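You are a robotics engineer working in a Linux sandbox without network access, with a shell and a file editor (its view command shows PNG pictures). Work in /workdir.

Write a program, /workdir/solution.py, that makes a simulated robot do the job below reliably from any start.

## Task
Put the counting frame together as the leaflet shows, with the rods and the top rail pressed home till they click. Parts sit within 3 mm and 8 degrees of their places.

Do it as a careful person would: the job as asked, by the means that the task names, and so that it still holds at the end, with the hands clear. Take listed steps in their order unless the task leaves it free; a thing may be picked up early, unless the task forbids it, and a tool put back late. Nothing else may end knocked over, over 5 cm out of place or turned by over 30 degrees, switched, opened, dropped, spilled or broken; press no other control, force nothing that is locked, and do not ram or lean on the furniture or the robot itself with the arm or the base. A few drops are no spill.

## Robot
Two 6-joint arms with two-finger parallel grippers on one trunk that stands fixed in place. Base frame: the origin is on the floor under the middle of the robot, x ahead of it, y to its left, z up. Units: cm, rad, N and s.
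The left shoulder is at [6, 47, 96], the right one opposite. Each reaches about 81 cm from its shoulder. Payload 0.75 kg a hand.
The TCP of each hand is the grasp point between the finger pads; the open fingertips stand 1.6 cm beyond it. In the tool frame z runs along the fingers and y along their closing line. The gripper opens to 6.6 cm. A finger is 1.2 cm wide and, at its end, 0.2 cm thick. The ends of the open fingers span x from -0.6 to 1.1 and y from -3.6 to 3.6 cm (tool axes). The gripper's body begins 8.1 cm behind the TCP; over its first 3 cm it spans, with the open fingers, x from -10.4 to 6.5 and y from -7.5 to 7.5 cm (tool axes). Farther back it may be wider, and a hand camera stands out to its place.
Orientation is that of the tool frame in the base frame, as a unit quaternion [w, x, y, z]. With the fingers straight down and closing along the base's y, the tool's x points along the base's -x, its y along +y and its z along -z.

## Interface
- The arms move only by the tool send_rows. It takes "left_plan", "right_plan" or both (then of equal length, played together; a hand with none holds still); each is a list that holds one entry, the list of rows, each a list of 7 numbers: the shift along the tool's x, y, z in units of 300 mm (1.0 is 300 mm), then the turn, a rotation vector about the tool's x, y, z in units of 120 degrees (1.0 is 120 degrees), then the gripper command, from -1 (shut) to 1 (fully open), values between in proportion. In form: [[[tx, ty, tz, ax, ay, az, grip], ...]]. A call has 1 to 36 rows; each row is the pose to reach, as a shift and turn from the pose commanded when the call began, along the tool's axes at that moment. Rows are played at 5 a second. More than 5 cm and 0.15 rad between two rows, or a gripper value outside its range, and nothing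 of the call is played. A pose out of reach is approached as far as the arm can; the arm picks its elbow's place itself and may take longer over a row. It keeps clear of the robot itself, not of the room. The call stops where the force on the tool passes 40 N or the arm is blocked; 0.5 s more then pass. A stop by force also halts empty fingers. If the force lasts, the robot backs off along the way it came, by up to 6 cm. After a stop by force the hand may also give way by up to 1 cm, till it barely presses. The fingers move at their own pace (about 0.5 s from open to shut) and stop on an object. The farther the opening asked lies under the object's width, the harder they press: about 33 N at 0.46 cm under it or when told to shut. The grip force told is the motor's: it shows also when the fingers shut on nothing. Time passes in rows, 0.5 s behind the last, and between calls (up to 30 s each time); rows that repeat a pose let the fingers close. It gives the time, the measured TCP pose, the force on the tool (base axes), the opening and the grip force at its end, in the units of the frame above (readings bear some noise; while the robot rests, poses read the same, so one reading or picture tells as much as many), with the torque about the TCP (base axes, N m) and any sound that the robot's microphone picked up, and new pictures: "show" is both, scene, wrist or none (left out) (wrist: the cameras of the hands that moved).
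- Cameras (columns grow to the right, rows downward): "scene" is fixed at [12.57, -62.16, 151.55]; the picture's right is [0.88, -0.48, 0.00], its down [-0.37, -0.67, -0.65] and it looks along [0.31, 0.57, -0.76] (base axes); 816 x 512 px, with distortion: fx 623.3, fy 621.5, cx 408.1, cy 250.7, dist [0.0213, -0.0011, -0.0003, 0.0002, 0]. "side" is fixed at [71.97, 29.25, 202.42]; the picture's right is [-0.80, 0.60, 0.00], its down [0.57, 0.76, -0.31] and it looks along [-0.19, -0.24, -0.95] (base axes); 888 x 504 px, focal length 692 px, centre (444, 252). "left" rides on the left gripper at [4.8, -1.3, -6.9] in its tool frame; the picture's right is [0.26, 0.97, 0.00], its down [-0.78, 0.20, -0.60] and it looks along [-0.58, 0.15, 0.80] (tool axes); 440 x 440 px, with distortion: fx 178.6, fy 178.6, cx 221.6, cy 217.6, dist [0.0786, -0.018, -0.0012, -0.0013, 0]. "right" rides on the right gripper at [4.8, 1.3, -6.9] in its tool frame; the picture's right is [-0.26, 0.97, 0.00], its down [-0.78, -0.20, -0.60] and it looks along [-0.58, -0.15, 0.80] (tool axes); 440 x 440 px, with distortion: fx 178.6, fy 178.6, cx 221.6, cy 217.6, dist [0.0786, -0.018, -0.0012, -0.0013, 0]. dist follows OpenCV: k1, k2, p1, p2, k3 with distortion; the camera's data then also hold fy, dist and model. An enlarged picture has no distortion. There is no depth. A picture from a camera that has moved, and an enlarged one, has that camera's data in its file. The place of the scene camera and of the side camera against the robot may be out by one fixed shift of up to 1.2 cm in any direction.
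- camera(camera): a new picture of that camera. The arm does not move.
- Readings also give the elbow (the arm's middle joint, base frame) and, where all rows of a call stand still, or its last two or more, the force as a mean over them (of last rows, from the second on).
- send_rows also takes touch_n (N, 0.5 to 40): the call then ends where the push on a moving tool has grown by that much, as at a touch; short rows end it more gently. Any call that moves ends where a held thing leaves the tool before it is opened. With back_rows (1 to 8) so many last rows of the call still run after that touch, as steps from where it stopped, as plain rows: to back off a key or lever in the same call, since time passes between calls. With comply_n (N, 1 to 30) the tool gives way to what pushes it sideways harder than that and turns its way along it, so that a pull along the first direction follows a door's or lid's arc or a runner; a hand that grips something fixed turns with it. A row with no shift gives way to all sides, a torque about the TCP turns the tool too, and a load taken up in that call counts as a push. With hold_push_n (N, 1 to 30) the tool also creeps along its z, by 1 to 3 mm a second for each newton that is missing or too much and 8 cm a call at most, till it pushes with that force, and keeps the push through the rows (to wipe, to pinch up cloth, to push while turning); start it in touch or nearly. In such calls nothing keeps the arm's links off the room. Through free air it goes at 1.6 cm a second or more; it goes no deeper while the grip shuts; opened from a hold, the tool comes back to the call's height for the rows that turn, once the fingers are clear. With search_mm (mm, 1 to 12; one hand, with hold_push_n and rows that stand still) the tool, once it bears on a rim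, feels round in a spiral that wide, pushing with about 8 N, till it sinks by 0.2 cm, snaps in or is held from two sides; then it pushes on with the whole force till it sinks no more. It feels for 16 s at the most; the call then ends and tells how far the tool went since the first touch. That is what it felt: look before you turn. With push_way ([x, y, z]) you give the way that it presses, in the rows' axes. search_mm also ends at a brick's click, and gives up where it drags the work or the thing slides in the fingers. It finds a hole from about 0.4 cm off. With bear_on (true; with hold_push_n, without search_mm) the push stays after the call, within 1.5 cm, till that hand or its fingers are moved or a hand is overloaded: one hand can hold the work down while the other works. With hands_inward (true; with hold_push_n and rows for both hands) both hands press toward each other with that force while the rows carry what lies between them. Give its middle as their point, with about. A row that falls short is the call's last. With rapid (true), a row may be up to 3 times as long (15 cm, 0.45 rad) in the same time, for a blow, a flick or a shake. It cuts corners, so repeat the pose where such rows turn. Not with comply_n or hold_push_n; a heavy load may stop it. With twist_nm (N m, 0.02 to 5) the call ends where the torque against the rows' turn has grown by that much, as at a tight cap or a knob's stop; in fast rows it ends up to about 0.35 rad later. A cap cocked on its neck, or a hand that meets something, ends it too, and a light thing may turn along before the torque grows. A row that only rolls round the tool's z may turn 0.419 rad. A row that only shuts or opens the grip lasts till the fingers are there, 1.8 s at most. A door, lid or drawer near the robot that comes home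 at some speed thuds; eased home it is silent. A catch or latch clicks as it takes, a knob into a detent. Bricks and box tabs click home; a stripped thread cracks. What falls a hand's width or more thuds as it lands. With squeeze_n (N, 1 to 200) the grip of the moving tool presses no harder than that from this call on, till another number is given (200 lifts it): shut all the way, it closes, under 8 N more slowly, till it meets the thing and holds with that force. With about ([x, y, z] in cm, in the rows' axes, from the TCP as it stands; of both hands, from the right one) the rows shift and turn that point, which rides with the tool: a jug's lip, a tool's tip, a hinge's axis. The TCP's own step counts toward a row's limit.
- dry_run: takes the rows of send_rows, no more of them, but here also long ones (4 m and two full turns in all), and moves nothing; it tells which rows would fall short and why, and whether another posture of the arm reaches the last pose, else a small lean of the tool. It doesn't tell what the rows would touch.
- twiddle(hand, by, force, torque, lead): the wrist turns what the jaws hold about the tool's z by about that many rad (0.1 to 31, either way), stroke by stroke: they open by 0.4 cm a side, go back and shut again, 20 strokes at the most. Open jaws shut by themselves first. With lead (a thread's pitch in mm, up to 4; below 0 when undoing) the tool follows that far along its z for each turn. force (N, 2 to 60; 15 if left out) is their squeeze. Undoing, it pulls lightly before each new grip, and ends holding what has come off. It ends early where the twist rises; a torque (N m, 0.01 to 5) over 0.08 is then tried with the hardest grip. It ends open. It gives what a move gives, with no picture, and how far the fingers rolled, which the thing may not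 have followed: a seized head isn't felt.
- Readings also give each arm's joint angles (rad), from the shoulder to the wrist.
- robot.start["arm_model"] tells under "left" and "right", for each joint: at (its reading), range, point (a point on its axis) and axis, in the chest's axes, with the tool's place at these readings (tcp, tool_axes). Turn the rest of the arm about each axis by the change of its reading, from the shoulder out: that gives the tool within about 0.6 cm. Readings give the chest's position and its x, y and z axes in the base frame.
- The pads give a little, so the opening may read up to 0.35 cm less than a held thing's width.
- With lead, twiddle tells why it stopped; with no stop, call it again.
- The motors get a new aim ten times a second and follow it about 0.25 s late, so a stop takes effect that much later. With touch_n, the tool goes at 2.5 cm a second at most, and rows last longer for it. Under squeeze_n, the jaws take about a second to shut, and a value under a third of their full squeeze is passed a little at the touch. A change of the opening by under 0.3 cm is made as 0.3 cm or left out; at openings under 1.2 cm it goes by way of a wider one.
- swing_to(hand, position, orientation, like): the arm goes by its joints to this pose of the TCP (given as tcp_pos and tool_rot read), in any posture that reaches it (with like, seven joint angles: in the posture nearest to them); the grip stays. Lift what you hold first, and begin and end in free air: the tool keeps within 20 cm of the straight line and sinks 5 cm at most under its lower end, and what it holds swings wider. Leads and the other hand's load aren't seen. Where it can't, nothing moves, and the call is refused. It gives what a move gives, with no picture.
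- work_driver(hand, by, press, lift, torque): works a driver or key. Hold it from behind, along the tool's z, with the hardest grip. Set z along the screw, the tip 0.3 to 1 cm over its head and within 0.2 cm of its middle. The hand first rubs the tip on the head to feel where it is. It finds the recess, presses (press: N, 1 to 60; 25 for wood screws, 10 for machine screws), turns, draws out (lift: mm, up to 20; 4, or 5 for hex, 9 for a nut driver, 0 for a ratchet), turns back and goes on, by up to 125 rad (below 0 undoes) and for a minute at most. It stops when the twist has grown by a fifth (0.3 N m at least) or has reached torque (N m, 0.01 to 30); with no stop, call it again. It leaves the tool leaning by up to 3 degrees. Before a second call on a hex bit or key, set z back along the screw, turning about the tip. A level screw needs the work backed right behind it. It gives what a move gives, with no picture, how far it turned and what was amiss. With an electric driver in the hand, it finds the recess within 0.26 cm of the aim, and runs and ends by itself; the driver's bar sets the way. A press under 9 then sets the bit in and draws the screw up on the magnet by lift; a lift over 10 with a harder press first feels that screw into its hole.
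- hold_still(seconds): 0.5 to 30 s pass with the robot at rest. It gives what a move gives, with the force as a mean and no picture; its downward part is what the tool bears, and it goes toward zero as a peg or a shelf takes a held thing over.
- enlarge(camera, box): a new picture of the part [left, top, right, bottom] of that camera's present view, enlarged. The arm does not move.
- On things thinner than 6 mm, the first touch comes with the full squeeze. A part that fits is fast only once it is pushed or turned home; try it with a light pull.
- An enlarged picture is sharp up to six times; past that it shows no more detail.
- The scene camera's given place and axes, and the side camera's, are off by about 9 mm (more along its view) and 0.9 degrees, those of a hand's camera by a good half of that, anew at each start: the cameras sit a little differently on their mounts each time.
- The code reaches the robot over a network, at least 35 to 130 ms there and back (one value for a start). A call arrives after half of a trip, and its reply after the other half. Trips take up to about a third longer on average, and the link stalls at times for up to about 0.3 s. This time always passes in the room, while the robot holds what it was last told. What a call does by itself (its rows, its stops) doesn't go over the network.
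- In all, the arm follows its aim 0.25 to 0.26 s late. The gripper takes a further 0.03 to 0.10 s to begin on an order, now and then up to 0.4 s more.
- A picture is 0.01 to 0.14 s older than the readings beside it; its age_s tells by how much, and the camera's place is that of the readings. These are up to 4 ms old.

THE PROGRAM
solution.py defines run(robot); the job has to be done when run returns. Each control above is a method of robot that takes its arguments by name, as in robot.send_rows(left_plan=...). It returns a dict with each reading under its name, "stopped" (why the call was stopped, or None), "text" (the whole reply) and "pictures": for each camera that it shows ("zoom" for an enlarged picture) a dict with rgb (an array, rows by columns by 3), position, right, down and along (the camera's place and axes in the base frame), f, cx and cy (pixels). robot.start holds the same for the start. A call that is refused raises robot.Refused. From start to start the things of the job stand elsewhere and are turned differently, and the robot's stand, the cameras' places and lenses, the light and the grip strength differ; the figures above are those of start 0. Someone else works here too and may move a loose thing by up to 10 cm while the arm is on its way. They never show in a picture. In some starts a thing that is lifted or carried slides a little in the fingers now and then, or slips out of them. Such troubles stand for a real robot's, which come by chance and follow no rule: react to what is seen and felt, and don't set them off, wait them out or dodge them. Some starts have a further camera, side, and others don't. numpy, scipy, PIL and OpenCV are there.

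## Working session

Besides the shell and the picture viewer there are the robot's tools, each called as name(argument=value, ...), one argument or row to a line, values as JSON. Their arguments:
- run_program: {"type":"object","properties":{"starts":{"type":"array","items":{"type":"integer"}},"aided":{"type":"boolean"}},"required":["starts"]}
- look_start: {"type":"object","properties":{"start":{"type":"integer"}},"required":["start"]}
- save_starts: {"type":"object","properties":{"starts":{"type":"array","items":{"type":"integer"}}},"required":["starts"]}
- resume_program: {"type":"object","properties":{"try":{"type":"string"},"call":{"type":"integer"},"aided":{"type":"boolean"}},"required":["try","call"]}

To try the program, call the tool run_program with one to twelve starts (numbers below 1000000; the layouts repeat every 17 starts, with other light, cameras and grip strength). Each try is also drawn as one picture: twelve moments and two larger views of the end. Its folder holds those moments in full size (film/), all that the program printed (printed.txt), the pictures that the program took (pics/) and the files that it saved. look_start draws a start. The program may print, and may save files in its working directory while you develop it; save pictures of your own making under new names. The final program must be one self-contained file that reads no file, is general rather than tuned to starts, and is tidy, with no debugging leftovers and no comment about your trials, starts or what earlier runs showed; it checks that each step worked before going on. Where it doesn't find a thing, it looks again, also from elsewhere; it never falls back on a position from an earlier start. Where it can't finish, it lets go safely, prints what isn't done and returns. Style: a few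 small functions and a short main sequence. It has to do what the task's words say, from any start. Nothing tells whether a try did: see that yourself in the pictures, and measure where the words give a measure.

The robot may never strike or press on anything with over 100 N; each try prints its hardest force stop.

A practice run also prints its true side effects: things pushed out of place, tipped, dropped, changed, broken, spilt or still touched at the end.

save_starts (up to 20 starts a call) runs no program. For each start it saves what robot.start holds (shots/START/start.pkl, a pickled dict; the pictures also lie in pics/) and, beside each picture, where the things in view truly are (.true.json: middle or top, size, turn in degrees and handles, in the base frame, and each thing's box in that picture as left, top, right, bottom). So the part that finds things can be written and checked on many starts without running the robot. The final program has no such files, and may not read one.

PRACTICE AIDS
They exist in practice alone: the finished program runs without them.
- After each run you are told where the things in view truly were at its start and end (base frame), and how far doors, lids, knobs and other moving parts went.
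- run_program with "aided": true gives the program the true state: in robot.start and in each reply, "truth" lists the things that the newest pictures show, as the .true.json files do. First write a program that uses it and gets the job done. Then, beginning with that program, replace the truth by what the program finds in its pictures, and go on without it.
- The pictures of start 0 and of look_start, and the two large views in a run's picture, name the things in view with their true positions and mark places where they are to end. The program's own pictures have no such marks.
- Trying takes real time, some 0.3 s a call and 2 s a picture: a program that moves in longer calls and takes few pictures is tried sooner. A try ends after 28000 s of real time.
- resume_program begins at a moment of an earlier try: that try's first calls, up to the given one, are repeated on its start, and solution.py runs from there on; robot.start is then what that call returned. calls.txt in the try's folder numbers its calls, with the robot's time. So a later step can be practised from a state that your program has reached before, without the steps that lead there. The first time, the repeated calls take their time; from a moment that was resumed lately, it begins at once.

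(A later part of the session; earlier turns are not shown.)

View /workdir/my/m.png

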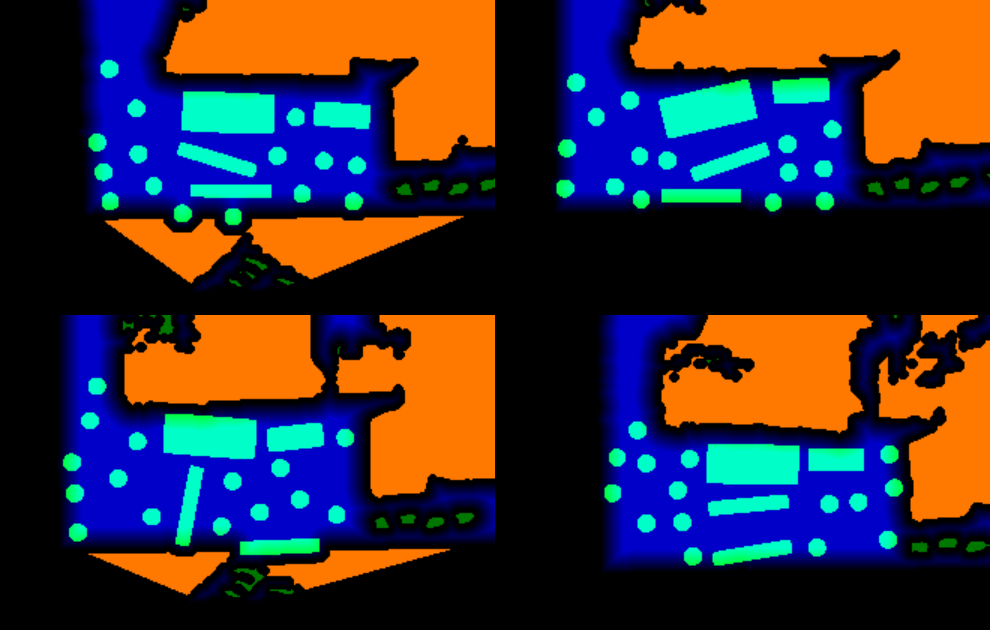

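```bash
cd /workdir/my; ls; wc -l p*.py; cat build.py; cat p1_geo.py p2_vision.py
```

```text
ba.py
ba1.txt
ba6.txt
ba_004_start0.pkl
ba_005_start1.pkl
ba_005_start6.pkl
build.py
col.py
core.py
dev.py
dims.pkl
dims.py
dims0.py
exp_head.py
f1.txt
f6.txt
fitk.py
gripv.py
kin.py
lag.py
m.png
mont.py
ortho.py
p1_geo.py
p2_vision.py
p3_arm.py
p4_motion.py
p5_find.py
p6_bench.py
plot.py
pnp0.py
rec.py
scenes0.png
scenes12.png
scenes6.png
sides.png
t1.py
t2.py
t_bench.py
t_find.py
t_find2.py
t_find3.py
t_finger.py
t_free.py
x_survey.py
  166 p1_geo.py
  143 p2_vision.py
   66 p3_arm.py
  118 p4_motion.py
  191 p5_find.py
  120 p6_bench.py
   11 plot.py
   21 pnp0.py
  836 total
import sys,os
D=os.path.dirname(os.path.abspath(__file__))
parts=[f for f in sorted(os.listdir(D)) if f[0]=='p' and f[1].isdigit() and f.endswith('.py')]+sys.argv[1:]
open(D+'/../solution.py','w').write(''.join(open(f'{D}/{f}').read() for f in parts))
"""Assembles the counting frame: three rods, four layers of beads, the beam, three red beads and the top rail.

The hand cameras find the parts by fitting their edges; the same fit calibrates the arms. Lengths are in cm.
"""
from functools import lru_cache
from itertools import combinations, product

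import cv2
import numpy as np
from scipy.optimize import least_squares
from scipy.spatial import ConvexHull
from scipy.spatial.transform import Rotation

UP = np.array([0.0, 0.0, 1.0])


# ---------------------------------------------------------------- geometry

def pose(place=(0, 0, 0), turn=(0, 0, 0)):
    """A 4x4 pose from a place and a rotation vector or matrix."""
    out = np.eye(4)
    out[:3, :3] = cv2.Rodrigues(np.array(turn, float))[0] if np.ndim(turn) == 1 else turn
    out[:3, 3] = place
    return out


def twist(frame):
    """The shift and the rotation vector of a pose."""
    return np.concatenate([frame[:3, 3], cv2.Rodrigues(np.ascontiguousarray(frame[:3, :3]))[0].ravel()])


def apply(frame, points):
    return np.asarray(points, float) @ frame[:3, :3].T + frame[:3, 3]


def unit(v):
    return v / (norm(v, axis=-1, keepdims=True) + 1e-12)


inverse, norm = np.linalg.inv, np.linalg.norm


class Solid:
    """A convex body: its face planes, and points along its edges with the two faces that meet there."""

    def __init__(self, corners, spacing=0.4):
        self.corners = np.array(corners, float)
        hull = ConvexHull(self.corners)
        self.planes = np.unique(hull.equations.round(5), axis=0)
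        self.middle = (self.corners.min(0) + self.corners.max(0)) / 2
        self.radius = norm(self.corners - self.middle, axis=1).max()
        rows = []
        for i, k in np.ndindex(hull.neighbors.shape):
            one, other = hull.equations[[i, hull.neighbors[i, k]], :3]
            if hull.neighbors[i, k] > i and one @ other < 0.9999:
                a, b = self.corners[np.delete(hull.simplices[i], k)]
                count = max(1, round(norm(b - a) / spacing))
                rows += [[a + (b - a) * (s + 0.5) / count, unit(b - a), one, other] for s in range(count)]
        self.edges = np.array(rows)

    def distance(self, points):
        return (points @ self.planes[:, :3].T + self.planes[:, 3]).max(-1)

    def hides(self, eye, points, margin):
        """Which of the points the body, grown by the margin, hides from the eye."""
        height = self.planes[:, :3] @ eye + self.planes[:, 3] - margin
        rate = (points - eye) @ self.planes[:, :3].T
        cut = -height / np.where(abs(rate) < 1e-9, 1e-9, rate)
        enter = np.where(rate <= -1e-9, cut, 0).max(1)
        leave = np.where(rate > -1e-9, cut, 1).min(1)
        return np.maximum(enter, 0) < np.minimum(leave, 1)


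def box(x, y, z, spacing=0.4):
    return Solid(list(product(x, y, z)), spacing)


def ring(count):
    angles = np.arange(count) * 2 * np.pi / count
    return np.c_[np.cos(angles), np.sin(angles), np.zeros(count)]


def lathe(profile, x=0.0, sides=16):
    """A body of revolution about an upright axis, from (radius, height) pairs."""
    return Solid(np.concatenate([ring(sides) * radius + [x, 0, z] for radius, z in profile]))


def rim(x, z, radius, facing=1):
    """Edge points round a hole in a level face."""
    out = ring(14)
    return np.stack([[x, 0, z] + radius * out, np.cross(UP, out), -out, facing * UP + 0 * out], 1)


class Thing:
    """Convex bodies and holes of one colour, with a pose and perhaps a base on which it rides."""

    def __init__(self, name, colour, solids, holes=(), frame=np.eye(4)):
        self.name, self.colour, self.solids, self.pose = name, colour, list(solids), frame
        self.base, self.built = None, False
        self.holes = np.concatenate([np.zeros((0, 4, 3)), *holes])
        self.edges = np.concatenate([solid.edges for solid in self.solids])

    @property
    def place(self):
        return self.pose[:3, 3]

    @property
    def points(self):
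        return apply(self.pose, self.edges[:, 0])

    def distance(self, points):
        """How near the nearest of the points comes; 3 stands for anything farther."""
        points = apply(inverse(self.pose), points)
        near = [(solid, points[norm(points - solid.middle, axis=1) < solid.radius + 3]) for solid in self.solids]
        return min(solid.distance(close).min(initial=3.0) for solid, close in near)

    def outline(self, eye):
        """The edge points that face the eye: place, tangent, way out, and whether the colour changes there."""
        front = np.einsum("nij,nj->ni", self.edges[:, 2:], eye - self.edges[:, 0]) > 0
        border = front[:, 0] != front[:, 1]
        shown = border | front.all(1) & ((self.edges[:, 2] * self.edges[:, 3]).sum(1) < 0.6)
        edges = self.edges[shown]
        holes = self.holes[(self.holes[:, 3] * unit(eye - self.holes[:, 0])).sum(1) > 0.25]
        return (np.r_[edges[:, 0], holes[:, 0]], np.r_[edges[:, 1], holes[:, 1]],
                np.r_[unit(edges[:, 2] + edges[:, 3]), holes[:, 2]], np.r_[border[shown], [True] * len(holes)] > 0)

    def hides(self, eye, points, margin):
        back = inverse(self.pose)
        eye, points = apply(back, eye), apply(back, points)
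        rays = unit(points - eye)
        hidden = np.zeros(len(points), bool)
        for solid in self.solids:
            way = solid.middle - eye
            near = way @ way - (rays @ way) ** 2 < (solid.radius + 0.5) ** 2
            if near.any():
                hidden[near] |= solid.hides(eye, points[near], margin)
        return hidden


# ---------------------------------------------------------------- the parts

PITCH, SPAN, BASE, SHOULDER, PIN, ROD, BEAD = 4.2, 7.8, 2.4, 11.55, 17.3, 15.8, 1.86
BEADS = {"yellow": 11, "green": 1, "red": 3}


def peg(radius, tip, low, high, x=0.0):
    return lathe([(tip, low), (radius, low + 0.42), (radius, high - 0.42), (tip, high)], x)


# Colour, bodies and holes. Beads are centred on their middle, the rest on their underside.
SHAPES = {
    "stand": ("brown", [box((-10, 10), (-4.2, 4.2), (0.15, BASE))]
              + [box((x - 0.88, x + 0.88), (-1.28, 1.28), (2, SHOULDER)) for x in (-SPAN, SPAN)]
              + [peg(0.495, 0.22, 10.8, PIN, x) for x in (-SPAN, SPAN)], [rim(k * PITCH, BASE, 0.4) for k in (-1, 0, 1)]),
    "holder": ("wood", [box((-6, 6), (-2.4, 2.4), (0.15, 3.07))], []),
    "beam": ("white", [box((-8.7, 8.7), (-1.3, 1.3), (0, 1.2))],
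             [rim(x, z, radius, up) for z, up in ((0, -1), (1.2, 1))
              for x, radius in ((-SPAN, 0.51), (-PITCH, 0.43), (0, 0.43), (PITCH, 0.43), (SPAN, 0.51))]),
    "rail": ("brown", [box((-8.7, 8.7), (-1.3, 1.3), (0, 1.8))], []),
    "rod": ("wood", [peg(0.405, 0.18, 0, ROD)], []),
    "bead": (None, [lathe([(0.9, -0.93), (1.805, -0.4), (1.805, 0.4), (0.9, 0.93)], sides=28)],
             [rim(0, up * 0.84, 0.435, up) for up in (-1, 1)])}


def part(name, frame, colour=None):
    return Thing(name, colour or SHAPES[name][0], *SHAPES[name][1:], frame)


# ---------------------------------------------------------------- seeing

# Bounds of log(red / green), log(green / blue) and log brightness, against the table's grey.
COLOURS = {"yellow": ((0.12, 0.40, -0.8), (0.70, 3.0, 1.0)), "red": ((0.55, -0.2, -1.6), (3.0, 0.9, 0.6)),
           "green": ((-3.0, 0.05, -1.6), (-0.22, 0.9, 0.5)), "wood": ((0.06, 0.24, -0.9), (0.50, 1.1, 1.0)),
           "brown": ((0.11, -0.05, -3.0), (0.85, 0.48, 0.1)), "white": ((-0.08, -0.06, 0.22), (0.08, 0.2, 1.5)),
           "black": ((-0.15, -0.15, -4.0), (0.15, 0.15, -0.6))}


def likeness(rgb, colour):
    """How well pixels match a colour, from 0 to 1."""
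    log = np.log(rgb + 0.03)
    traits = np.stack([log[..., 0] - log[..., 1], log[..., 1] - log[..., 2], log[..., :2].mean(-1)], -1)
    low, high = COLOURS[colour]
    return np.clip(0.5 + np.minimum(traits - low, high - traits) / (0.08, 0.12, 0.2), 0, 1).prod(-1)


def camera_pose(picture):
    axes = np.c_[picture["right"], picture["down"], picture["along"]]
    return pose(picture["position"], Rotation.from_matrix(axes).as_matrix())


class View:
    """A picture of a hand's camera, with the arm's posture."""

    def __init__(self, picture, arm):
        self.arm, self.q = arm, arm.joints(camera_pose(picture) @ inverse(arm.mount), arm.q)
        self.rgb = cv2.GaussianBlur(picture["rgb"].astype(np.float32), (0, 0), 0.7)
        self.focal = np.array([picture["f"], picture.get("fy", picture["f"])])
        self.centre = np.array([picture["cx"], picture["cy"]]) - 0.5
        self.dist = np.array(picture.get("dist", np.zeros(5)))
        solids = hand_solids(round(arm.width, 1))
        self.tips, self.fingers = Thing("tips", "black", solids[:2]), Thing("fingers", "black", solids[2:4])
        self.update()

    def update(self):
        self.tool = self.tips.pose = self.fingers.pose = self.arm.tool(self.q)
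        self.pose = self.tool @ self.arm.mount @ pose(self.arm.errors[6:9], self.arm.errors[9:])
        self.eye, self.back = self.pose[:3, 3], inverse(self.pose)

    def pixels(self, points):
        local = apply(self.back, points)
        flat = np.clip(local[..., :2] / np.maximum(local[..., 2:], 1e-3), -1.5, 1.5)
        k1, k2, p1, p2, k3 = self.dist
        r2 = (flat * flat).sum(-1, keepdims=True)
        grow = 1 + r2 * (k1 + r2 * (k2 + r2 * k3)) + 2 * flat @ [[p2], [p1]]
        return (flat * grow + r2 * [p2, p1]) * self.focal + self.centre

    def shows(self, points, others=(), own=None):
        """Which points lie in the picture, clear of the fingers and of other things."""
        pixels = self.pixels(points)
        seen = ((pixels > 3) & (pixels < np.array(self.rgb.shape[1::-1]) - 4)).all(-1)
        for other in (self.tips, self.fingers, *others):
            if other is not own and seen.any():
                seen[seen] = ~other.hides(self.eye, points[seen], 0.1)
        return seen

    def colours(self, pixels):
        return cv2.remap(self.rgb, pixels.astype(np.float32), None, cv2.INTER_CUBIC,
                         borderMode=cv2.BORDER_REPLICATE).clip(0) / self.arm.white


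class Trace:
    """A thing's outline in a view, and the picture's edges on short lines across it."""

    def __init__(self, view, thing, reach, others):
        self.view, self.thing = view, thing
        points, tangents, outs, border = thing.outline(apply(inverse(thing.pose), view.eye))
        world = apply(thing.pose, points)
        seen = view.shows(world, others, thing)
        if len(thing.solids) > 1 and seen.any():
            seen[seen] = ~thing.hides(view.eye, world[seen] + 0.05 * unit(view.eye - world[seen]), -0.005)
        self.points, self.count = points[seen], seen.sum()
        if not self.count:
            return
        self.pixels = self.project(self.points)
        along = unit(self.project(self.points + 0.05 * tangents[seen]) - self.pixels)
        across = along[:, ::-1] * [1, -1]
        outward = self.project(self.points + 0.05 * outs[seen]) - self.pixels
        self.across = across * np.sign((across * outward).sum(1))[:, None]
        steps = np.arange(-reach - 2, reach + 2.1, 0.5)
        lines = self.pixels[:, None] + self.across[:, None] * steps[:, None]
        rgb = sum(view.colours(lines + side * along[:, None]) for side in (-1, 0, 1)) / 3
        slope = norm(rgb[:, 4:-2] - rgb[:, 2:-4], axis=2)
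        before, here, after = slope[:, :-2], slope[:, 1:-1], slope[:, 2:]
        contrast = here / (0.3 + rgb[:, 4:-4].mean(2))
        like = likeness(rgb, thing.colour)
        inner, outer = like[:, :-8], like[:, 8:]
        fitting = np.where(border[seen, None], (0.1 + 0.9 * inner) * (1 - 0.7 * outer), 0.1 + 0.4 * inner * outer)
        self.scores = ((here > before) & (here >= after)) * fitting * contrast ** 2 / (contrast ** 2 + 0.01)
        self.offsets = steps[4:-4] + np.clip(0.25 * (after - before) / (2 * here - before - after + 1e-9), -0.3, 0.3)

    def project(self, points):
        return self.view.pixels(apply(self.thing.pose, points))

    def moved(self):
        return ((self.project(self.points) - self.pixels) * self.across).sum(1)

    def matches(self):
        """How well each outline point lies on an edge, from 0 to 1."""
        return np.where(abs(self.offsets - self.moved()[:, None]) < 1.2, self.scores, 0).max(1)


def fit(pairs, arrange, count, others=(), reaches=(10, 5, 2.5, 2)):
    """Finds the unknowns, in units of their spread, with which arrange lays the things' outlines on the edges."""
    unknowns, traces = np.zeros(count), []
    for reach in reaches:
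        arrange(unknowns)
        traces = [Trace(view, thing, reach, others) for view, thing in pairs]
        traces = [trace for trace in traces if trace.count]
        if not traces:
            break
        slopes = []
        for nudge in np.eye(count) * 1e-3:
            arrange(unknowns + nudge)
            slopes.append(np.concatenate([trace.moved() for trace in traces]) * 1e3)
        slopes, step = np.array(slopes), np.zeros(count)
        offsets, scores = (np.concatenate([getattr(t, key) for t in traces]) for key in ("offsets", "scores"))
        for blur in np.geomspace(reach * 0.6, reach * 0.25, 10):
            votes = scores * np.exp(-0.5 * ((offsets - (step @ slopes)[:, None]) / blur) ** 2)
            weighted = slopes / (votes.sum(1) + 0.15) / max(1.0, blur) ** 2
            step = np.linalg.solve((weighted * votes.sum(1)) @ slopes.T + np.eye(count),
                                   weighted @ (votes * offsets).sum(1) - unknowns)
        unknowns += step
    arrange(unknowns)
    return traces


def locate(group, views, shift, turn, others=(), reaches=(10, 5, 2.5, 2), pivot=None):
    """Fits things as one body, free by so many cm and rad about a pivot's axes; gives how well the first matches."""
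    guesses, pivot = [thing.pose for thing in group], group[0].pose if pivot is None else pivot
    spread = np.concatenate([np.broadcast_to(shift, 3), np.broadcast_to(turn, 3)])

    def arrange(unknowns):
        motion = pivot @ pose(*np.split(unknowns * spread, 2)) @ inverse(pivot)
        for thing, guess in zip(group, guesses):
            thing.pose = motion @ guess

    traces = fit(list(product(views, group)), arrange, 6, others, reaches)
    locate.traces = traces
    return np.concatenate([np.zeros(8), *(trace.matches() for trace in traces if trace.thing is group[0])]).mean()
```

```bash
cd /workdir/my; cat p3_arm.py p4_motion.py
```

```text
# ---------------------------------------------------------------- the arms

# Sections through a finger from its tip back: z, then (x, x, y) of its inner and of its outer face.
FINGER = [(1.6, (-0.18, 0.83, 0.03), (-0.18, 0.83, 0.2)), (-1.9, (-1.46, 2.0, 0.39), (-0.9, 1.38, 2.11)),
          (-5.5, (-2.8, 2.9, 0.75), (-2.0, 2.0, 2.9))]


@lru_cache(None)
def hand_solids(width):
    """The gripper in the tool's axes, opened to a width: the fingers' tips, their roots, then the rest."""
    fingers = [Solid([[x, side * (width / 2 + face[2]), z] for z, *faces in FINGER[k:k + 2] for face in faces for x in face[:2]])
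               for k in (0, 1) for side in (-1, 1)]
    blocks = [((-2.4, 2.4), (-width / 2 - 2.7, width / 2 + 2.7), (-7.3, -5.5)), ((-1.8, 1.8), (-7.6, 7.6), (-9.8, -7.3)),
              ((-3.9, 3.1), (-3, 3), (-23, -7.3)), ((-11.4, -3), (-2.4, 2.4), (-13.6, -9.4)), ((3, 6.4), (-2.2, 2.2), (-9, -7.2))]
    return fingers + [box(*block, spacing=0.8) for block in blocks]


JOINTS = [0, 1, 3, 4, 5, 6]


class Kinematics:
    """An arm's chain of joints, with the errors of its six readings and of its camera's mount."""

    def __init__(self, start, side):
        model, chest = start["arm_model"][side], pose(start["chest position"], np.array(start["chest axes"]).T)
        self.side, self.errors, self.white = side, np.zeros(12), np.full(3, 140.0)
        self.zero, self.limits = np.array(model["at"])[JOINTS], np.array(model["range"])[JOINTS]
        self.pivots = apply(chest, model["point"])[JOINTS]
        self.axes = unit(np.array(model["axis"]) @ chest[:3, :3].T)[JOINTS]
        self.tip = chest @ pose(model["tcp"], Rotation.from_matrix(np.array(model["tool_axes"]).T).as_matrix())
        self.read(start)
        self.mount = inverse(self.chain(self.q)[0]) @ camera_pose(start["pictures"][side])

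    def read(self, reply):
        turn = Rotation.from_quat(np.roll(reply[self.side + "_tool_rot"], -1)).as_matrix()
        self.q = self.joints(pose(reply[self.side + "_tcp_pos"], turn), np.array(reply[self.side + "_joint angles"])[JOINTS])
        self.width = reply[self.side + "_grip_width"]

    def chain(self, q):
        """The tool's pose, and the joints' places and axes, at these angles."""
        frame, pivots, axes = np.eye(4), [], []
        for pivot, axis, angle in zip(self.pivots, self.axes, q - self.zero):
            pivots.append(frame[:3, :3] @ pivot + frame[:3, 3])
            axes.append(frame[:3, :3] @ axis)
            turn = pose(turn=axis * angle)
            turn[:3, 3] = pivot - turn[:3, :3] @ pivot
            frame = frame @ turn
        return frame @ self.tip, np.array(pivots), np.array(axes)

    def joints(self, target, q):
        """The angles near q that give a pose, or None."""
        for _ in range(40):
            tool, pivots, axes = self.chain(q)
            miss = np.r_[target[:3, 3] - tool[:3, 3], Rotation.from_matrix(target[:3, :3] @ tool[:3, :3].T).as_rotvec() * 20]
            if norm(miss) < 2e-3:
                return q
            slopes = np.c_[np.cross(axes, tool[:3, 3] - pivots), axes * 20]
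            step = np.linalg.solve(slopes @ slopes.T + 1e-3 * np.eye(6), slopes @ miss)
            q = q + step * min(1, 0.4 / abs(step).max())
        return None

    def tool(self, q=None):
        """Where the tool truly is at these readings."""
        return self.chain((self.q if q is None else q) + self.errors[:6])[0]


REACH = 58.9


class Arm(Kinematics):
    """Moves an arm so that the tool truly follows a path, in spite of its joints' friction."""

    def __init__(self, robot, side):
        super().__init__(robot.start, side)
        self.robot, self.aim, self.heading = robot, self.q, np.zeros(6)
        self.opening, self.held, self.in_hand, self.clicked = 6.6, None, np.eye(4), False

    def lag(self, q, heading):
        """How far the joints trail their command when they move one way or the other."""
        reach = norm((self.chain(q)[1][4] - self.pivots[1])[:2])
        return np.where(heading > 0, [0.003, -0.003, 0.001, 0.004, 0.003, 0.003],
                        [-0.003, -0.012 - 0.0007 * reach, -0.016, -0.004, -0.005, -0.003])

    def solve(self, target, q=None):
        """The readings near q at which the tool truly has this pose, or None."""
        angles = self.joints(target, (self.q if q is None else q) + self.errors[:6])
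        return None if angles is None else angles - self.errors[:6]

    def posture(self, target):
        """The readings for a pose with the elbow up and the forearm least rolled, or None."""
        if self.stretch(target) > REACH or (q := self.solve(target, self.zero)) is None:
            return None
        if np.cos(q[3]) < 0:
            q = self.solve(target, q * [1, 1, 1, 1, -1, 1] + [0, 0, 0, np.pi, 0, np.pi])
        return None if q is None else (q + np.pi) % (2 * np.pi) - np.pi

    def stretch(self, target):
        """How far the wrist is from the shoulder."""
        return norm(apply(target, [0, 0, -20]) - self.pivots[1])

    def allows(self, q):
        return q is not None and (abs(q - self.limits.mean(1)) < np.ptp(self.limits, axis=1) / 2 - 0.08).all()

    def swing(self, q):
        heading = np.sign(q - self.q)
        aim = q + self.lag(q, heading)
        frame = self.chain(aim)[0]
        reply = self.robot.swing_to(hand=self.side, position=frame[:3, 3].tolist(), like=np.insert(aim, 2, 0).tolist(),
                                    orientation=np.roll(Rotation.from_matrix(frame[:3, :3]).as_quat(), 1).tolist())
        self.read(reply)
        self.aim, self.heading = self.q if reply["stopped"] else self.joints(frame, self.q), heading
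        return reply

    def play(self, aims, **options):
        """Sends the joints' aims as rows, and notes which aim is in force afterwards."""
        start = self.chain(self.aim)[0]
        steps = np.array([twist(inverse(start) @ self.chain(aim)[0]) for aim in aims])
        rows = np.c_[steps[:, :3] / 30, steps[:, 3:] / np.radians(120), np.full(len(steps), self.opening / 3.3 - 1)]
        reply = self.robot.send_rows(**{self.side + "_plan": [rows.tolist()]}, **options)
        self.read(reply)
        self.aim, self.clicked = aims[-1], self.clicked or "click" in reply["text"]
        if "row's line" in str(reply["stopped"]):
            row = int(reply["stopped"].split()[3])
            one, other = [start, *(self.chain(aim)[0] for aim in aims)][row - 1:row + 1]
            change = twist(inverse(one) @ other)
            share = apply(inverse(one), self.chain(self.q)[0][:3, 3]) @ change[:3] / (change[:3] @ change[:3] + 1e-9)
            self.aim = self.joints(one @ pose(*np.split(change * np.clip(share, -3, 1), 2)), self.q)
        elif reply["stopped"]:
            self.aim = self.q
        return reply

    def grip(self, opening):
        self.opening = opening
        self.play([self.aim] * 2)

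    def slide(self, target, step=2.0, **options):
        """Moves the tool along a straight line."""
        start = self.tool()
        change = twist(inverse(start) @ target)
        count = int(max(norm(change[:3]) / step, norm(change[3:]) / 0.08)) + 1
        q, lag, aims = self.q, self.aim - self.q, [self.aim]
        for k in range(1, count + 1):
            goal = self.solve(start @ pose(*np.split(change * k / count, 2)), q)
            turning = (goal - q) * self.heading < -3e-4
            self.heading = np.where(turning, -self.heading, self.heading)
            q, lag = goal, np.where(turning, self.lag(goal, self.heading), lag)
            aims += [(aims[-1] + q + lag) / 2, q + lag] if turning[1:3].any() else [q + lag]
        return self.play(aims[1:], **options)

    def settle(self, target, point):
        """Corrects until a point that rides with the tool is where the target pose puts it."""
        for _ in range(5):
            miss = apply(self.tool(), point) - apply(target, point)
            if norm(miss[:, :2], axis=1).max() < 0.05 and abs(miss[:, 2]).max() < 0.2:
                break
            self.slide(target)

    def look(self, part=None):
        """A new view of the hand's camera, or of a part of its picture."""
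        if part is None:
            return View(self.robot.camera(camera=self.side)["pictures"][self.side], self)
        return View(self.robot.enlarge(camera=self.side, box=part)["pictures"]["zoom"], self)


def facing(place, azimuth, pitch, roll=0.0):
    """A tool pose: the fingers point down and, by the pitch, towards the azimuth; the camera is under them."""
    turn = Rotation.from_euler("ZYZ", [azimuth, 180 - pitch, roll], degrees=True)
    return pose(place, turn.as_matrix())


def withdrawn(tool, up, back):
    """A tool pose, raised and drawn back against the way that the fingers point."""
    return pose(UP * up - back * unit(tool[:3, 2] * [1, 1, 0])) @ tool


SURVEY = {"right": [((27, -32, 102), 10, -12, 0), ((37, -40, 104), -10, 18, 25), ((35, -16, 102), 25, 3, -30),
                    ((38, -8, 101), 10, 35, 0), ((28, -10, 101), 65, -8, 20), ((40, -18, 100), 70, 28, -15),
                    ((36, -28, 99), -25, 35, -10)],
          "left": [((27, 20, 102), -10, -12, 0), ((37, 26, 104), 10, 18, -25), ((34, 12, 102), -25, 3, 30),
                   ((38, 2, 101), -10, 35, 0), ((27, 7, 101), -65, -5, -20), ((40, 12, 100), -70, 28, 15),
                   ((36, 18, 99), 25, 35, 10)]}
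PARK = {"right": ((22, -42, 107), 0, 0), "left": ((22, 42, 107), 0, 0)}
```

```bash
cd /workdir/my; cat p5_find.py p6_bench.py
```

```text
# ---------------------------------------------------------------- finding things

CELL = 1 / 3
GRID = np.stack(np.meshgrid(np.arange(12, 82, CELL), np.arange(-68, 42, CELL), indexing="ij"), -1)


def overhead(view, height):
    """The picture as seen from above on a level plane, and where it shows that plane well."""
    points = np.dstack([GRID, np.full(GRID.shape[:2], height)])
    seen = unit(view.eye - points)[..., 2] > 0.45
    seen[seen] = view.shows(points[seen])
    return view.colours(view.pixels(points)), seen


def table_grey(views, height):
    """The colour in which a camera shows the table."""
    samples = np.concatenate([rgb[seen] for rgb, seen in (overhead(view, height) for view in views)])
    samples = samples[(np.ptp(samples, axis=1) < 0.17 * samples.max(1)) & (samples.min(1) > 0.4)]
    return np.median(samples, 0) * views[0].arm.white


def smooth(image, inside):
    return cv2.filter2D(image.astype(np.float32), -1, inside / inside.sum(), borderType=cv2.BORDER_CONSTANT)


def peaks(score, least, apart):
    """The cells of the local maxima of a score, best first."""
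    cells = np.argwhere((score > least) & (score >= cv2.dilate(score, np.ones((apart, apart)))))
    return sorted(map(tuple, cells), key=lambda cell: -score[cell])


def spot_beads(view, table):
    """The beads that lie on the table in a view."""
    rgb, seen = overhead(view, table + 1.1)
    radius = norm(np.mgrid[-10:11, -10:11] * CELL, axis=0)
    found = []
    for colour in BEADS:
        like = likeness(rgb, colour) * seen
        score = smooth(like, (radius > 0.5) & (radius < 1.6)) - smooth(like, (radius > 2.5) & (radius < 3.2))
        for cell in peaks(score, 0.4, 9):
            bead = part("bead", pose([*GRID[cell], table + BEAD / 2]), colour)
            match = locate([bead], [view], (0.5, 0.5, 0.2), 0, reaches=(4, 2, 2))
            if match > 0.22 and all(norm(bead.place - other.place) > 2 for other in found):
                found.append(bead)
    return found


def pair_up(places, colours, owners, gate):
    """Pairs of sightings in two views that are the same bead: those that agree on the shift between the views."""
    pairs = []
    for one, other in combinations(np.unique(owners), 2):
        near = np.array([(i, j) for i in np.flatnonzero(owners == one) for j in np.flatnonzero(owners == other)
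                         if colours[i] == colours[j] and norm(places[i] - places[j]) < gate], int).reshape(-1, 2)
        shifts = places[near[:, 0]] - places[near[:, 1]]
        agree = norm(shifts[:, None] - shifts, axis=2) < 1.3
        if len(near) > 2 and agree.sum(1).max() > 2:
            pairs += list(near[agree[agree.sum(1).argmax()]])
    return np.array(pairs)


ERROR_SPREAD = np.array([0.01, 0.01, 0.01, 0.035, 0.035, 0.035, 0.4, 0.4, 0.4, 0.008, 0.008, 0.008])


def set_errors(views, errors):
    """Gives the two arms these errors, in units of their spread."""
    for view in views:
        view.arm.errors = errors[:12] * ERROR_SPREAD if view.arm.side == "left" else errors[12:24] * ERROR_SPREAD
        view.update()


def calibrate_on_beads(views, table):
    """Sets the arms' errors so that all views agree on where the beads lie; gives the table's height."""
    sightings = [(k, bead) for k, view in enumerate(views) for bead in spot_beads(view, table)]
    owners, colours = np.array([k for k, _ in sightings]), [bead.colour for _, bead in sightings]
    rays = np.array([apply(views[k].back, bead.place) for k, bead in sightings])

    def places(unknowns):
        set_errors(views, unknowns)
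        frames = np.array([view.pose for view in views])[owners]
        eyes, ways = frames[:, :3, 3], np.einsum("nij,nj->ni", frames[:, :3, :3], rays)
        return eyes + ways * (table + 2 * unknowns[24] + BEAD / 2 - eyes[:, 2:]) / ways[:, 2:]

    def misses(unknowns, pairs):
        return np.r_[np.diff(places(unknowns)[pairs], axis=1).ravel() / 0.3, unknowns * 0.3]

    unknowns = np.zeros(25)
    for gate in (8, 3, 1):
        pairs = pair_up(places(unknowns), colours, owners, gate)
        unknowns = least_squares(misses, unknowns, args=(pairs,), loss="cauchy" if gate < 8 else "soft_l1", max_nfev=25).x
    places(unknowns)
    return table + 2 * unknowns[24]


def find_beads(views, table):
    """The beads on which the views agree, the surest first."""
    sightings = [bead for view in views for bead in spot_beads(view, table)]
    groups = [[other for other in sightings if other.colour == bead.colour and norm(other.place - bead.place) < 0.8]
              for bead in sightings]
    found = []
    for group in sorted(groups, key=len, reverse=True):
        bead = part("bead", pose([*np.mean([b.place[:2] for b in group], 0), table + BEAD / 2]), group[0].colour)
        if len(group) >= min(2, len(views)) and all(norm(bead.place - other.place) > 3 for other in found):
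            found.append(bead)
    return found


def find_block(name, views, table, others=()):
    """The block of this kind whose colour and edges fit the views best, with its match."""
    colour, solids, _ = SHAPES[name]
    length, width, height = solids[0].corners.max(0)
    layers = [overhead(view, table + height) for view in views]
    like = sum(likeness(rgb, colour) * seen for rgb, seen in layers) / (sum(seen for _, seen in layers) + 0.1)
    size = int((norm([length, width]) + 2) / CELL)
    x, y = np.mgrid[-size:size + 1, -size:size + 1] * CELL
    angles, scores = np.radians(np.arange(0, 180, 4)), []
    for angle in angles:
        out = np.maximum(abs(x * np.cos(angle) + y * np.sin(angle)) - length, abs(y * np.cos(angle) - x * np.sin(angle)) - width)
        scores.append(smooth(like, out < 0) - smooth(like, (out > 0.3) & (out < 1.6)))
    scores, tries = np.array(scores), []
    for cell in peaks(scores.max(0), 0.1, 13)[:5]:
        block = part(name, pose([*GRID[cell], table], UP * angles[scores[:, cell[0], cell[1]].argmax()]))
        if all(thing.distance(block.points) > -0.5 for thing in others):
            tries.append((locate([block], views, (1, 1, 0), (0, 0, 0.06), others, (12, 6, 3, 2)), block))
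    return max(tries, key=lambda pair: pair[0], default=(0, None))


def refine(views, things, table):
    """Fits the arms' errors, the table's height and the things that stand on it together; gives that height."""
    arms = {view.arm.side: view.arm for view in views}
    errors = np.concatenate([arms[side].errors / ERROR_SPREAD for side in ("left", "right")])
    guesses = [thing.pose for thing in things]

    def arrange(unknowns):
        set_errors(views, errors + unknowns[:24])
        for thing, guess, (x, y, turn) in zip(things, guesses, unknowns[25:].reshape(-1, 3)):
            thing.pose = guess @ pose([x, y, unknowns[24]], UP * 0.03 * turn * (thing.name != "bead"))

    pairs = [(view, thing) for view in views for thing in (view.tips, *things)]
    fit(pairs, arrange, 25 + 3 * len(things), things, (6, 3, 2))
    return table + things[0].place[2] - guesses[0][2, 3]


def grey_round(beads, views):
    """The colour in which a camera shows the table round the beads."""
    points = np.concatenate([bead.place + ring(12) * 3.2 - UP * 0.8 for bead in beads])
    samples = np.concatenate([view.colours(view.pixels(points)[None])[0, view.shows(points)] for view in views])
    return np.median(samples[np.ptp(samples, axis=1) < 0.2 * samples.max(1)], 0) * views[0].arm.white


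def bare_table(views, table):
    """The cells in which some view shows plain table."""
    bare = np.zeros(GRID.shape[:2], bool)
    for view in views:
        rgb, seen = overhead(view, table + 0.15)
        red, green, blue = cv2.split(np.log(cv2.GaussianBlur(rgb, (0, 0), 0.8) + 0.03))
        rough = cv2.morphologyEx(green, cv2.MORPH_GRADIENT, np.ones((3, 3)))
        bare |= seen & (abs(red - green) < 0.033) & (abs(green - blue) < 0.05) & (green > -0.9) & (rough < 0.15)
    return bare


def depth_in(cells):
    return cv2.distanceTransform(cells.astype(np.uint8), cv2.DIST_L2, 5) * CELL


def footprints(things):
    cells = np.zeros(GRID.shape[:2], np.uint8)
    for thing in things:
        corners = np.round((thing.points[:, :2] - GRID[0, 0]) / CELL).astype(np.int32)
        cv2.fillConvexPoly(cells, cv2.convexHull(corners[:, ::-1].copy()), 1)
    return cells > 0


class Scenery:
    """Whatever else hides the table, taken to be tall unless it is small."""

    def __init__(self, views, table, things):
        free = (depth_in(bare_table(views, table)) > 0.4) | (depth_in(~footprints(things)) < 1.5)
        _, labels, stats, _ = cv2.connectedComponentsWithStats((depth_in(~free) < 1.1).astype(np.uint8))
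        free = labels == 1 + stats[1:, cv2.CC_STAT_AREA].argmax()
        top = cv2.fillConvexPoly(np.zeros(free.shape, np.uint8), cv2.convexHull(np.argwhere(free)[:, ::-1].astype(np.int32)), 1)
        self.room = depth_in(free) - 1
        blocked = (depth_in(np.maximum.accumulate(top)) > 2.5) & ~free
        _, labels, stats, _ = cv2.connectedComponentsWithStats(blocked.astype(np.uint8))
        tall = blocked & (stats[labels, cv2.CC_STAT_AREA] * CELL ** 2 > 30)
        self.layers = [(depth_in(~blocked), np.full(free.shape, table + 2.5)), (depth_in(~tall), table + 14.5 + 1.2 * depth_in(tall))]

    def distance(self, points):
        cells = tuple(np.clip(np.round((points[:, :2] - GRID[0, 0]) / CELL).astype(int), 0, np.array(self.room.shape) - 1).T)
        return min(np.maximum(beside[cells] - 0.6, points[:, 2] - top[cells]).min() for beside, top in self.layers)


# ---------------------------------------------------------------- the bench

class Stuck(Exception):
    """The job can't go on."""


FOREARM = [box((-2.6, 2.6), (-3, 3), (-20, 0), 1.5)]
STOPS = [(0, 0), (6, 0), (1, 8), (13, 0), (8, 8), (20, 3), (16, 14)]


class Bench:
    """What stands on the table, and moves that keep clear of it."""

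    def __init__(self, robot):
        self.arms = [Arm(robot, side) for side in ("right", "left")]
        self.table, self.things, self.scenery, self.active = 73.0, [], None, None

    def named(self, name):
        return next(thing for thing in self.things if thing.name == name)

    def loose(self, name, colour=None):
        return [thing for thing in self.things if thing.name == name and not thing.built and colour in (None, thing.colour)]

    def group(self, base):
        return [base] + [thing for thing in self.things if thing.base is base]

    def clearance(self, arm, q, width, load=None, ignore=None):
        """How far the hand, the forearm and a load (a thing and its pose in the tool's axes) keep from all else."""
        tool, pivots, axes = arm.chain(q + arm.errors[:6])
        ahead = unit(pivots[4] - pivots[3])
        movers = [Thing("hand", None, hand_solids(round(width, 1)), frame=tool),
                  Thing("forearm", None, FOREARM, frame=pose(pivots[4], np.c_[np.cross(axes[4], ahead), axes[4], ahead]))]
        if load:
            movers.append(Thing("load", None, load[0].solids, frame=tool @ load[1]))
        points = np.concatenate([mover.points for mover in movers])
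        least = min(points[:, 2].min() - self.table + 0.9, self.scenery.distance(points) if self.scenery else 3.0, 3.0)
        for thing in self.things:
            if thing is not ignore and thing is not arm.held and (gap := thing.distance(points)) < 3:
                least = min(least, gap, *(mover.distance(thing.points) for mover in movers))
        return least

    def swing_room(self, arm, start, end):
        """The least clearance along a swing, with credit near its ends, where the hand is meant to be close."""
        load = arm.held and (arm.held, arm.in_hand)
        first, last = (q + arm.lag(q, end - start) * share for q, share in ((start, 0), (end, 1)))
        count = int(abs(end - start) @ [50, 50, 35, 8, 20, 8] / 3) + 2
        least = 3.0
        for share in np.linspace(0, 1, count)[1:]:
            aim = first + (last - first) * share
            q = np.clip(start, aim - arm.lag(aim, np.ones(6)), aim - arm.lag(aim, -np.ones(6)))
            least = min(least, self.clearance(arm, q, arm.width, load) + max(0, 1 - min(share, 1 - share) * count / 3))
            if least < 0:
                break
        return least

    def travel(self, arm, goal):
        """Swings an arm to these angles by the shortest clear way; the other arm waits aside."""
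        if self.active is not arm:
            self.park()
        self.active = arm
        stops = [[arm.solve(tool, q) for tool in (withdrawn(arm.tool(q), *stop) for stop in STOPS) if arm.stretch(tool) < REACH + 0.5]
                 for q in (arm.q, goal)]
        stops = [[q for q in options if arm.allows(q)] for options in stops]
        room = lru_cache(None)(lambda one, other: self.swing_room(arm, np.array(one), np.array(other)))
        best = 0.3, None
        for i, j in sorted(product(range(len(stops[0])), range(len(stops[1]))), key=lambda pair: sum(pair) + 2 * all(pair)):
            route = [arm.q, *[stops[0][i]] * (i > 0), *[stops[1][j]] * (j > 0), goal]
            least = min(room(tuple(one), tuple(other)) for one, other in zip(route, route[1:]))
            if least > best[0]:
                best = least, route
            if least > 1.6:
                break
        if best[1] is None:
            raise Stuck("the %s arm has no clear way" % arm.side)
        for q in best[1][1:]:
            if arm.swing(q)["stopped"]:
                raise Stuck("the %s arm met something" % arm.side)

    def park(self):
        if self.active:
            self.travel(self.active, self.active.posture(facing(*PARK[self.active.side])))
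        self.active = None

    def look_round(self, arm):
        views = []
        for spot in SURVEY[arm.side]:
            self.travel(arm, arm.posture(facing(*spot)))
            views.append(arm.look())
        return views

    def survey(self):
        """Calibrates both arms, and finds the parts and the scenery."""
        self.active = self.arms[0]
        views = {arm: self.look_round(arm) for arm in self.arms[::-1]}
        every = sum(views.values(), [])
        for arm in self.arms:
            arm.white = table_grey(views[arm], self.table)
        self.table = calibrate_on_beads(every, self.table)
        beads = find_beads(every, self.table)
        for arm in self.arms:
            arm.white = grey_round(beads, views[arm])
        for name in ("stand", "holder", "beam", "rail"):
            match, block = find_block(name, every, self.table, self.things)
            if match < 0.2:
                raise Stuck("the %s can't be found" % name)
            self.things.append(block)
        beads = sorted(((locate([bead], every, (0.3, 0.3, 0), 0, self.things, (3, 2)), bead) for bead in beads), key=lambda pair: -pair[0])
        for colour, count in BEADS.items():
            self.things += [bead for match, bead in beads if bead.colour == colour and match > 0.25][:count]
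        self.table = refine(every, self.things, self.table)
        holder = self.named("holder")
        for k in (-1, 0, 1):
            mouth = holder.pose @ pose([k * 4.25, 0, 2])
            rod = part("rod", mouth @ pose(UP * (14.63 - ROD)))
            if locate([rod], every, (0.1, 0.1, 0.1), (0.04, 0.04, 0), self.things, (6, 3, 2), mouth) > 0.15:
                rod.base = holder
                self.things.append(rod)
        self.scenery = Scenery(every, self.table, self.things)
```

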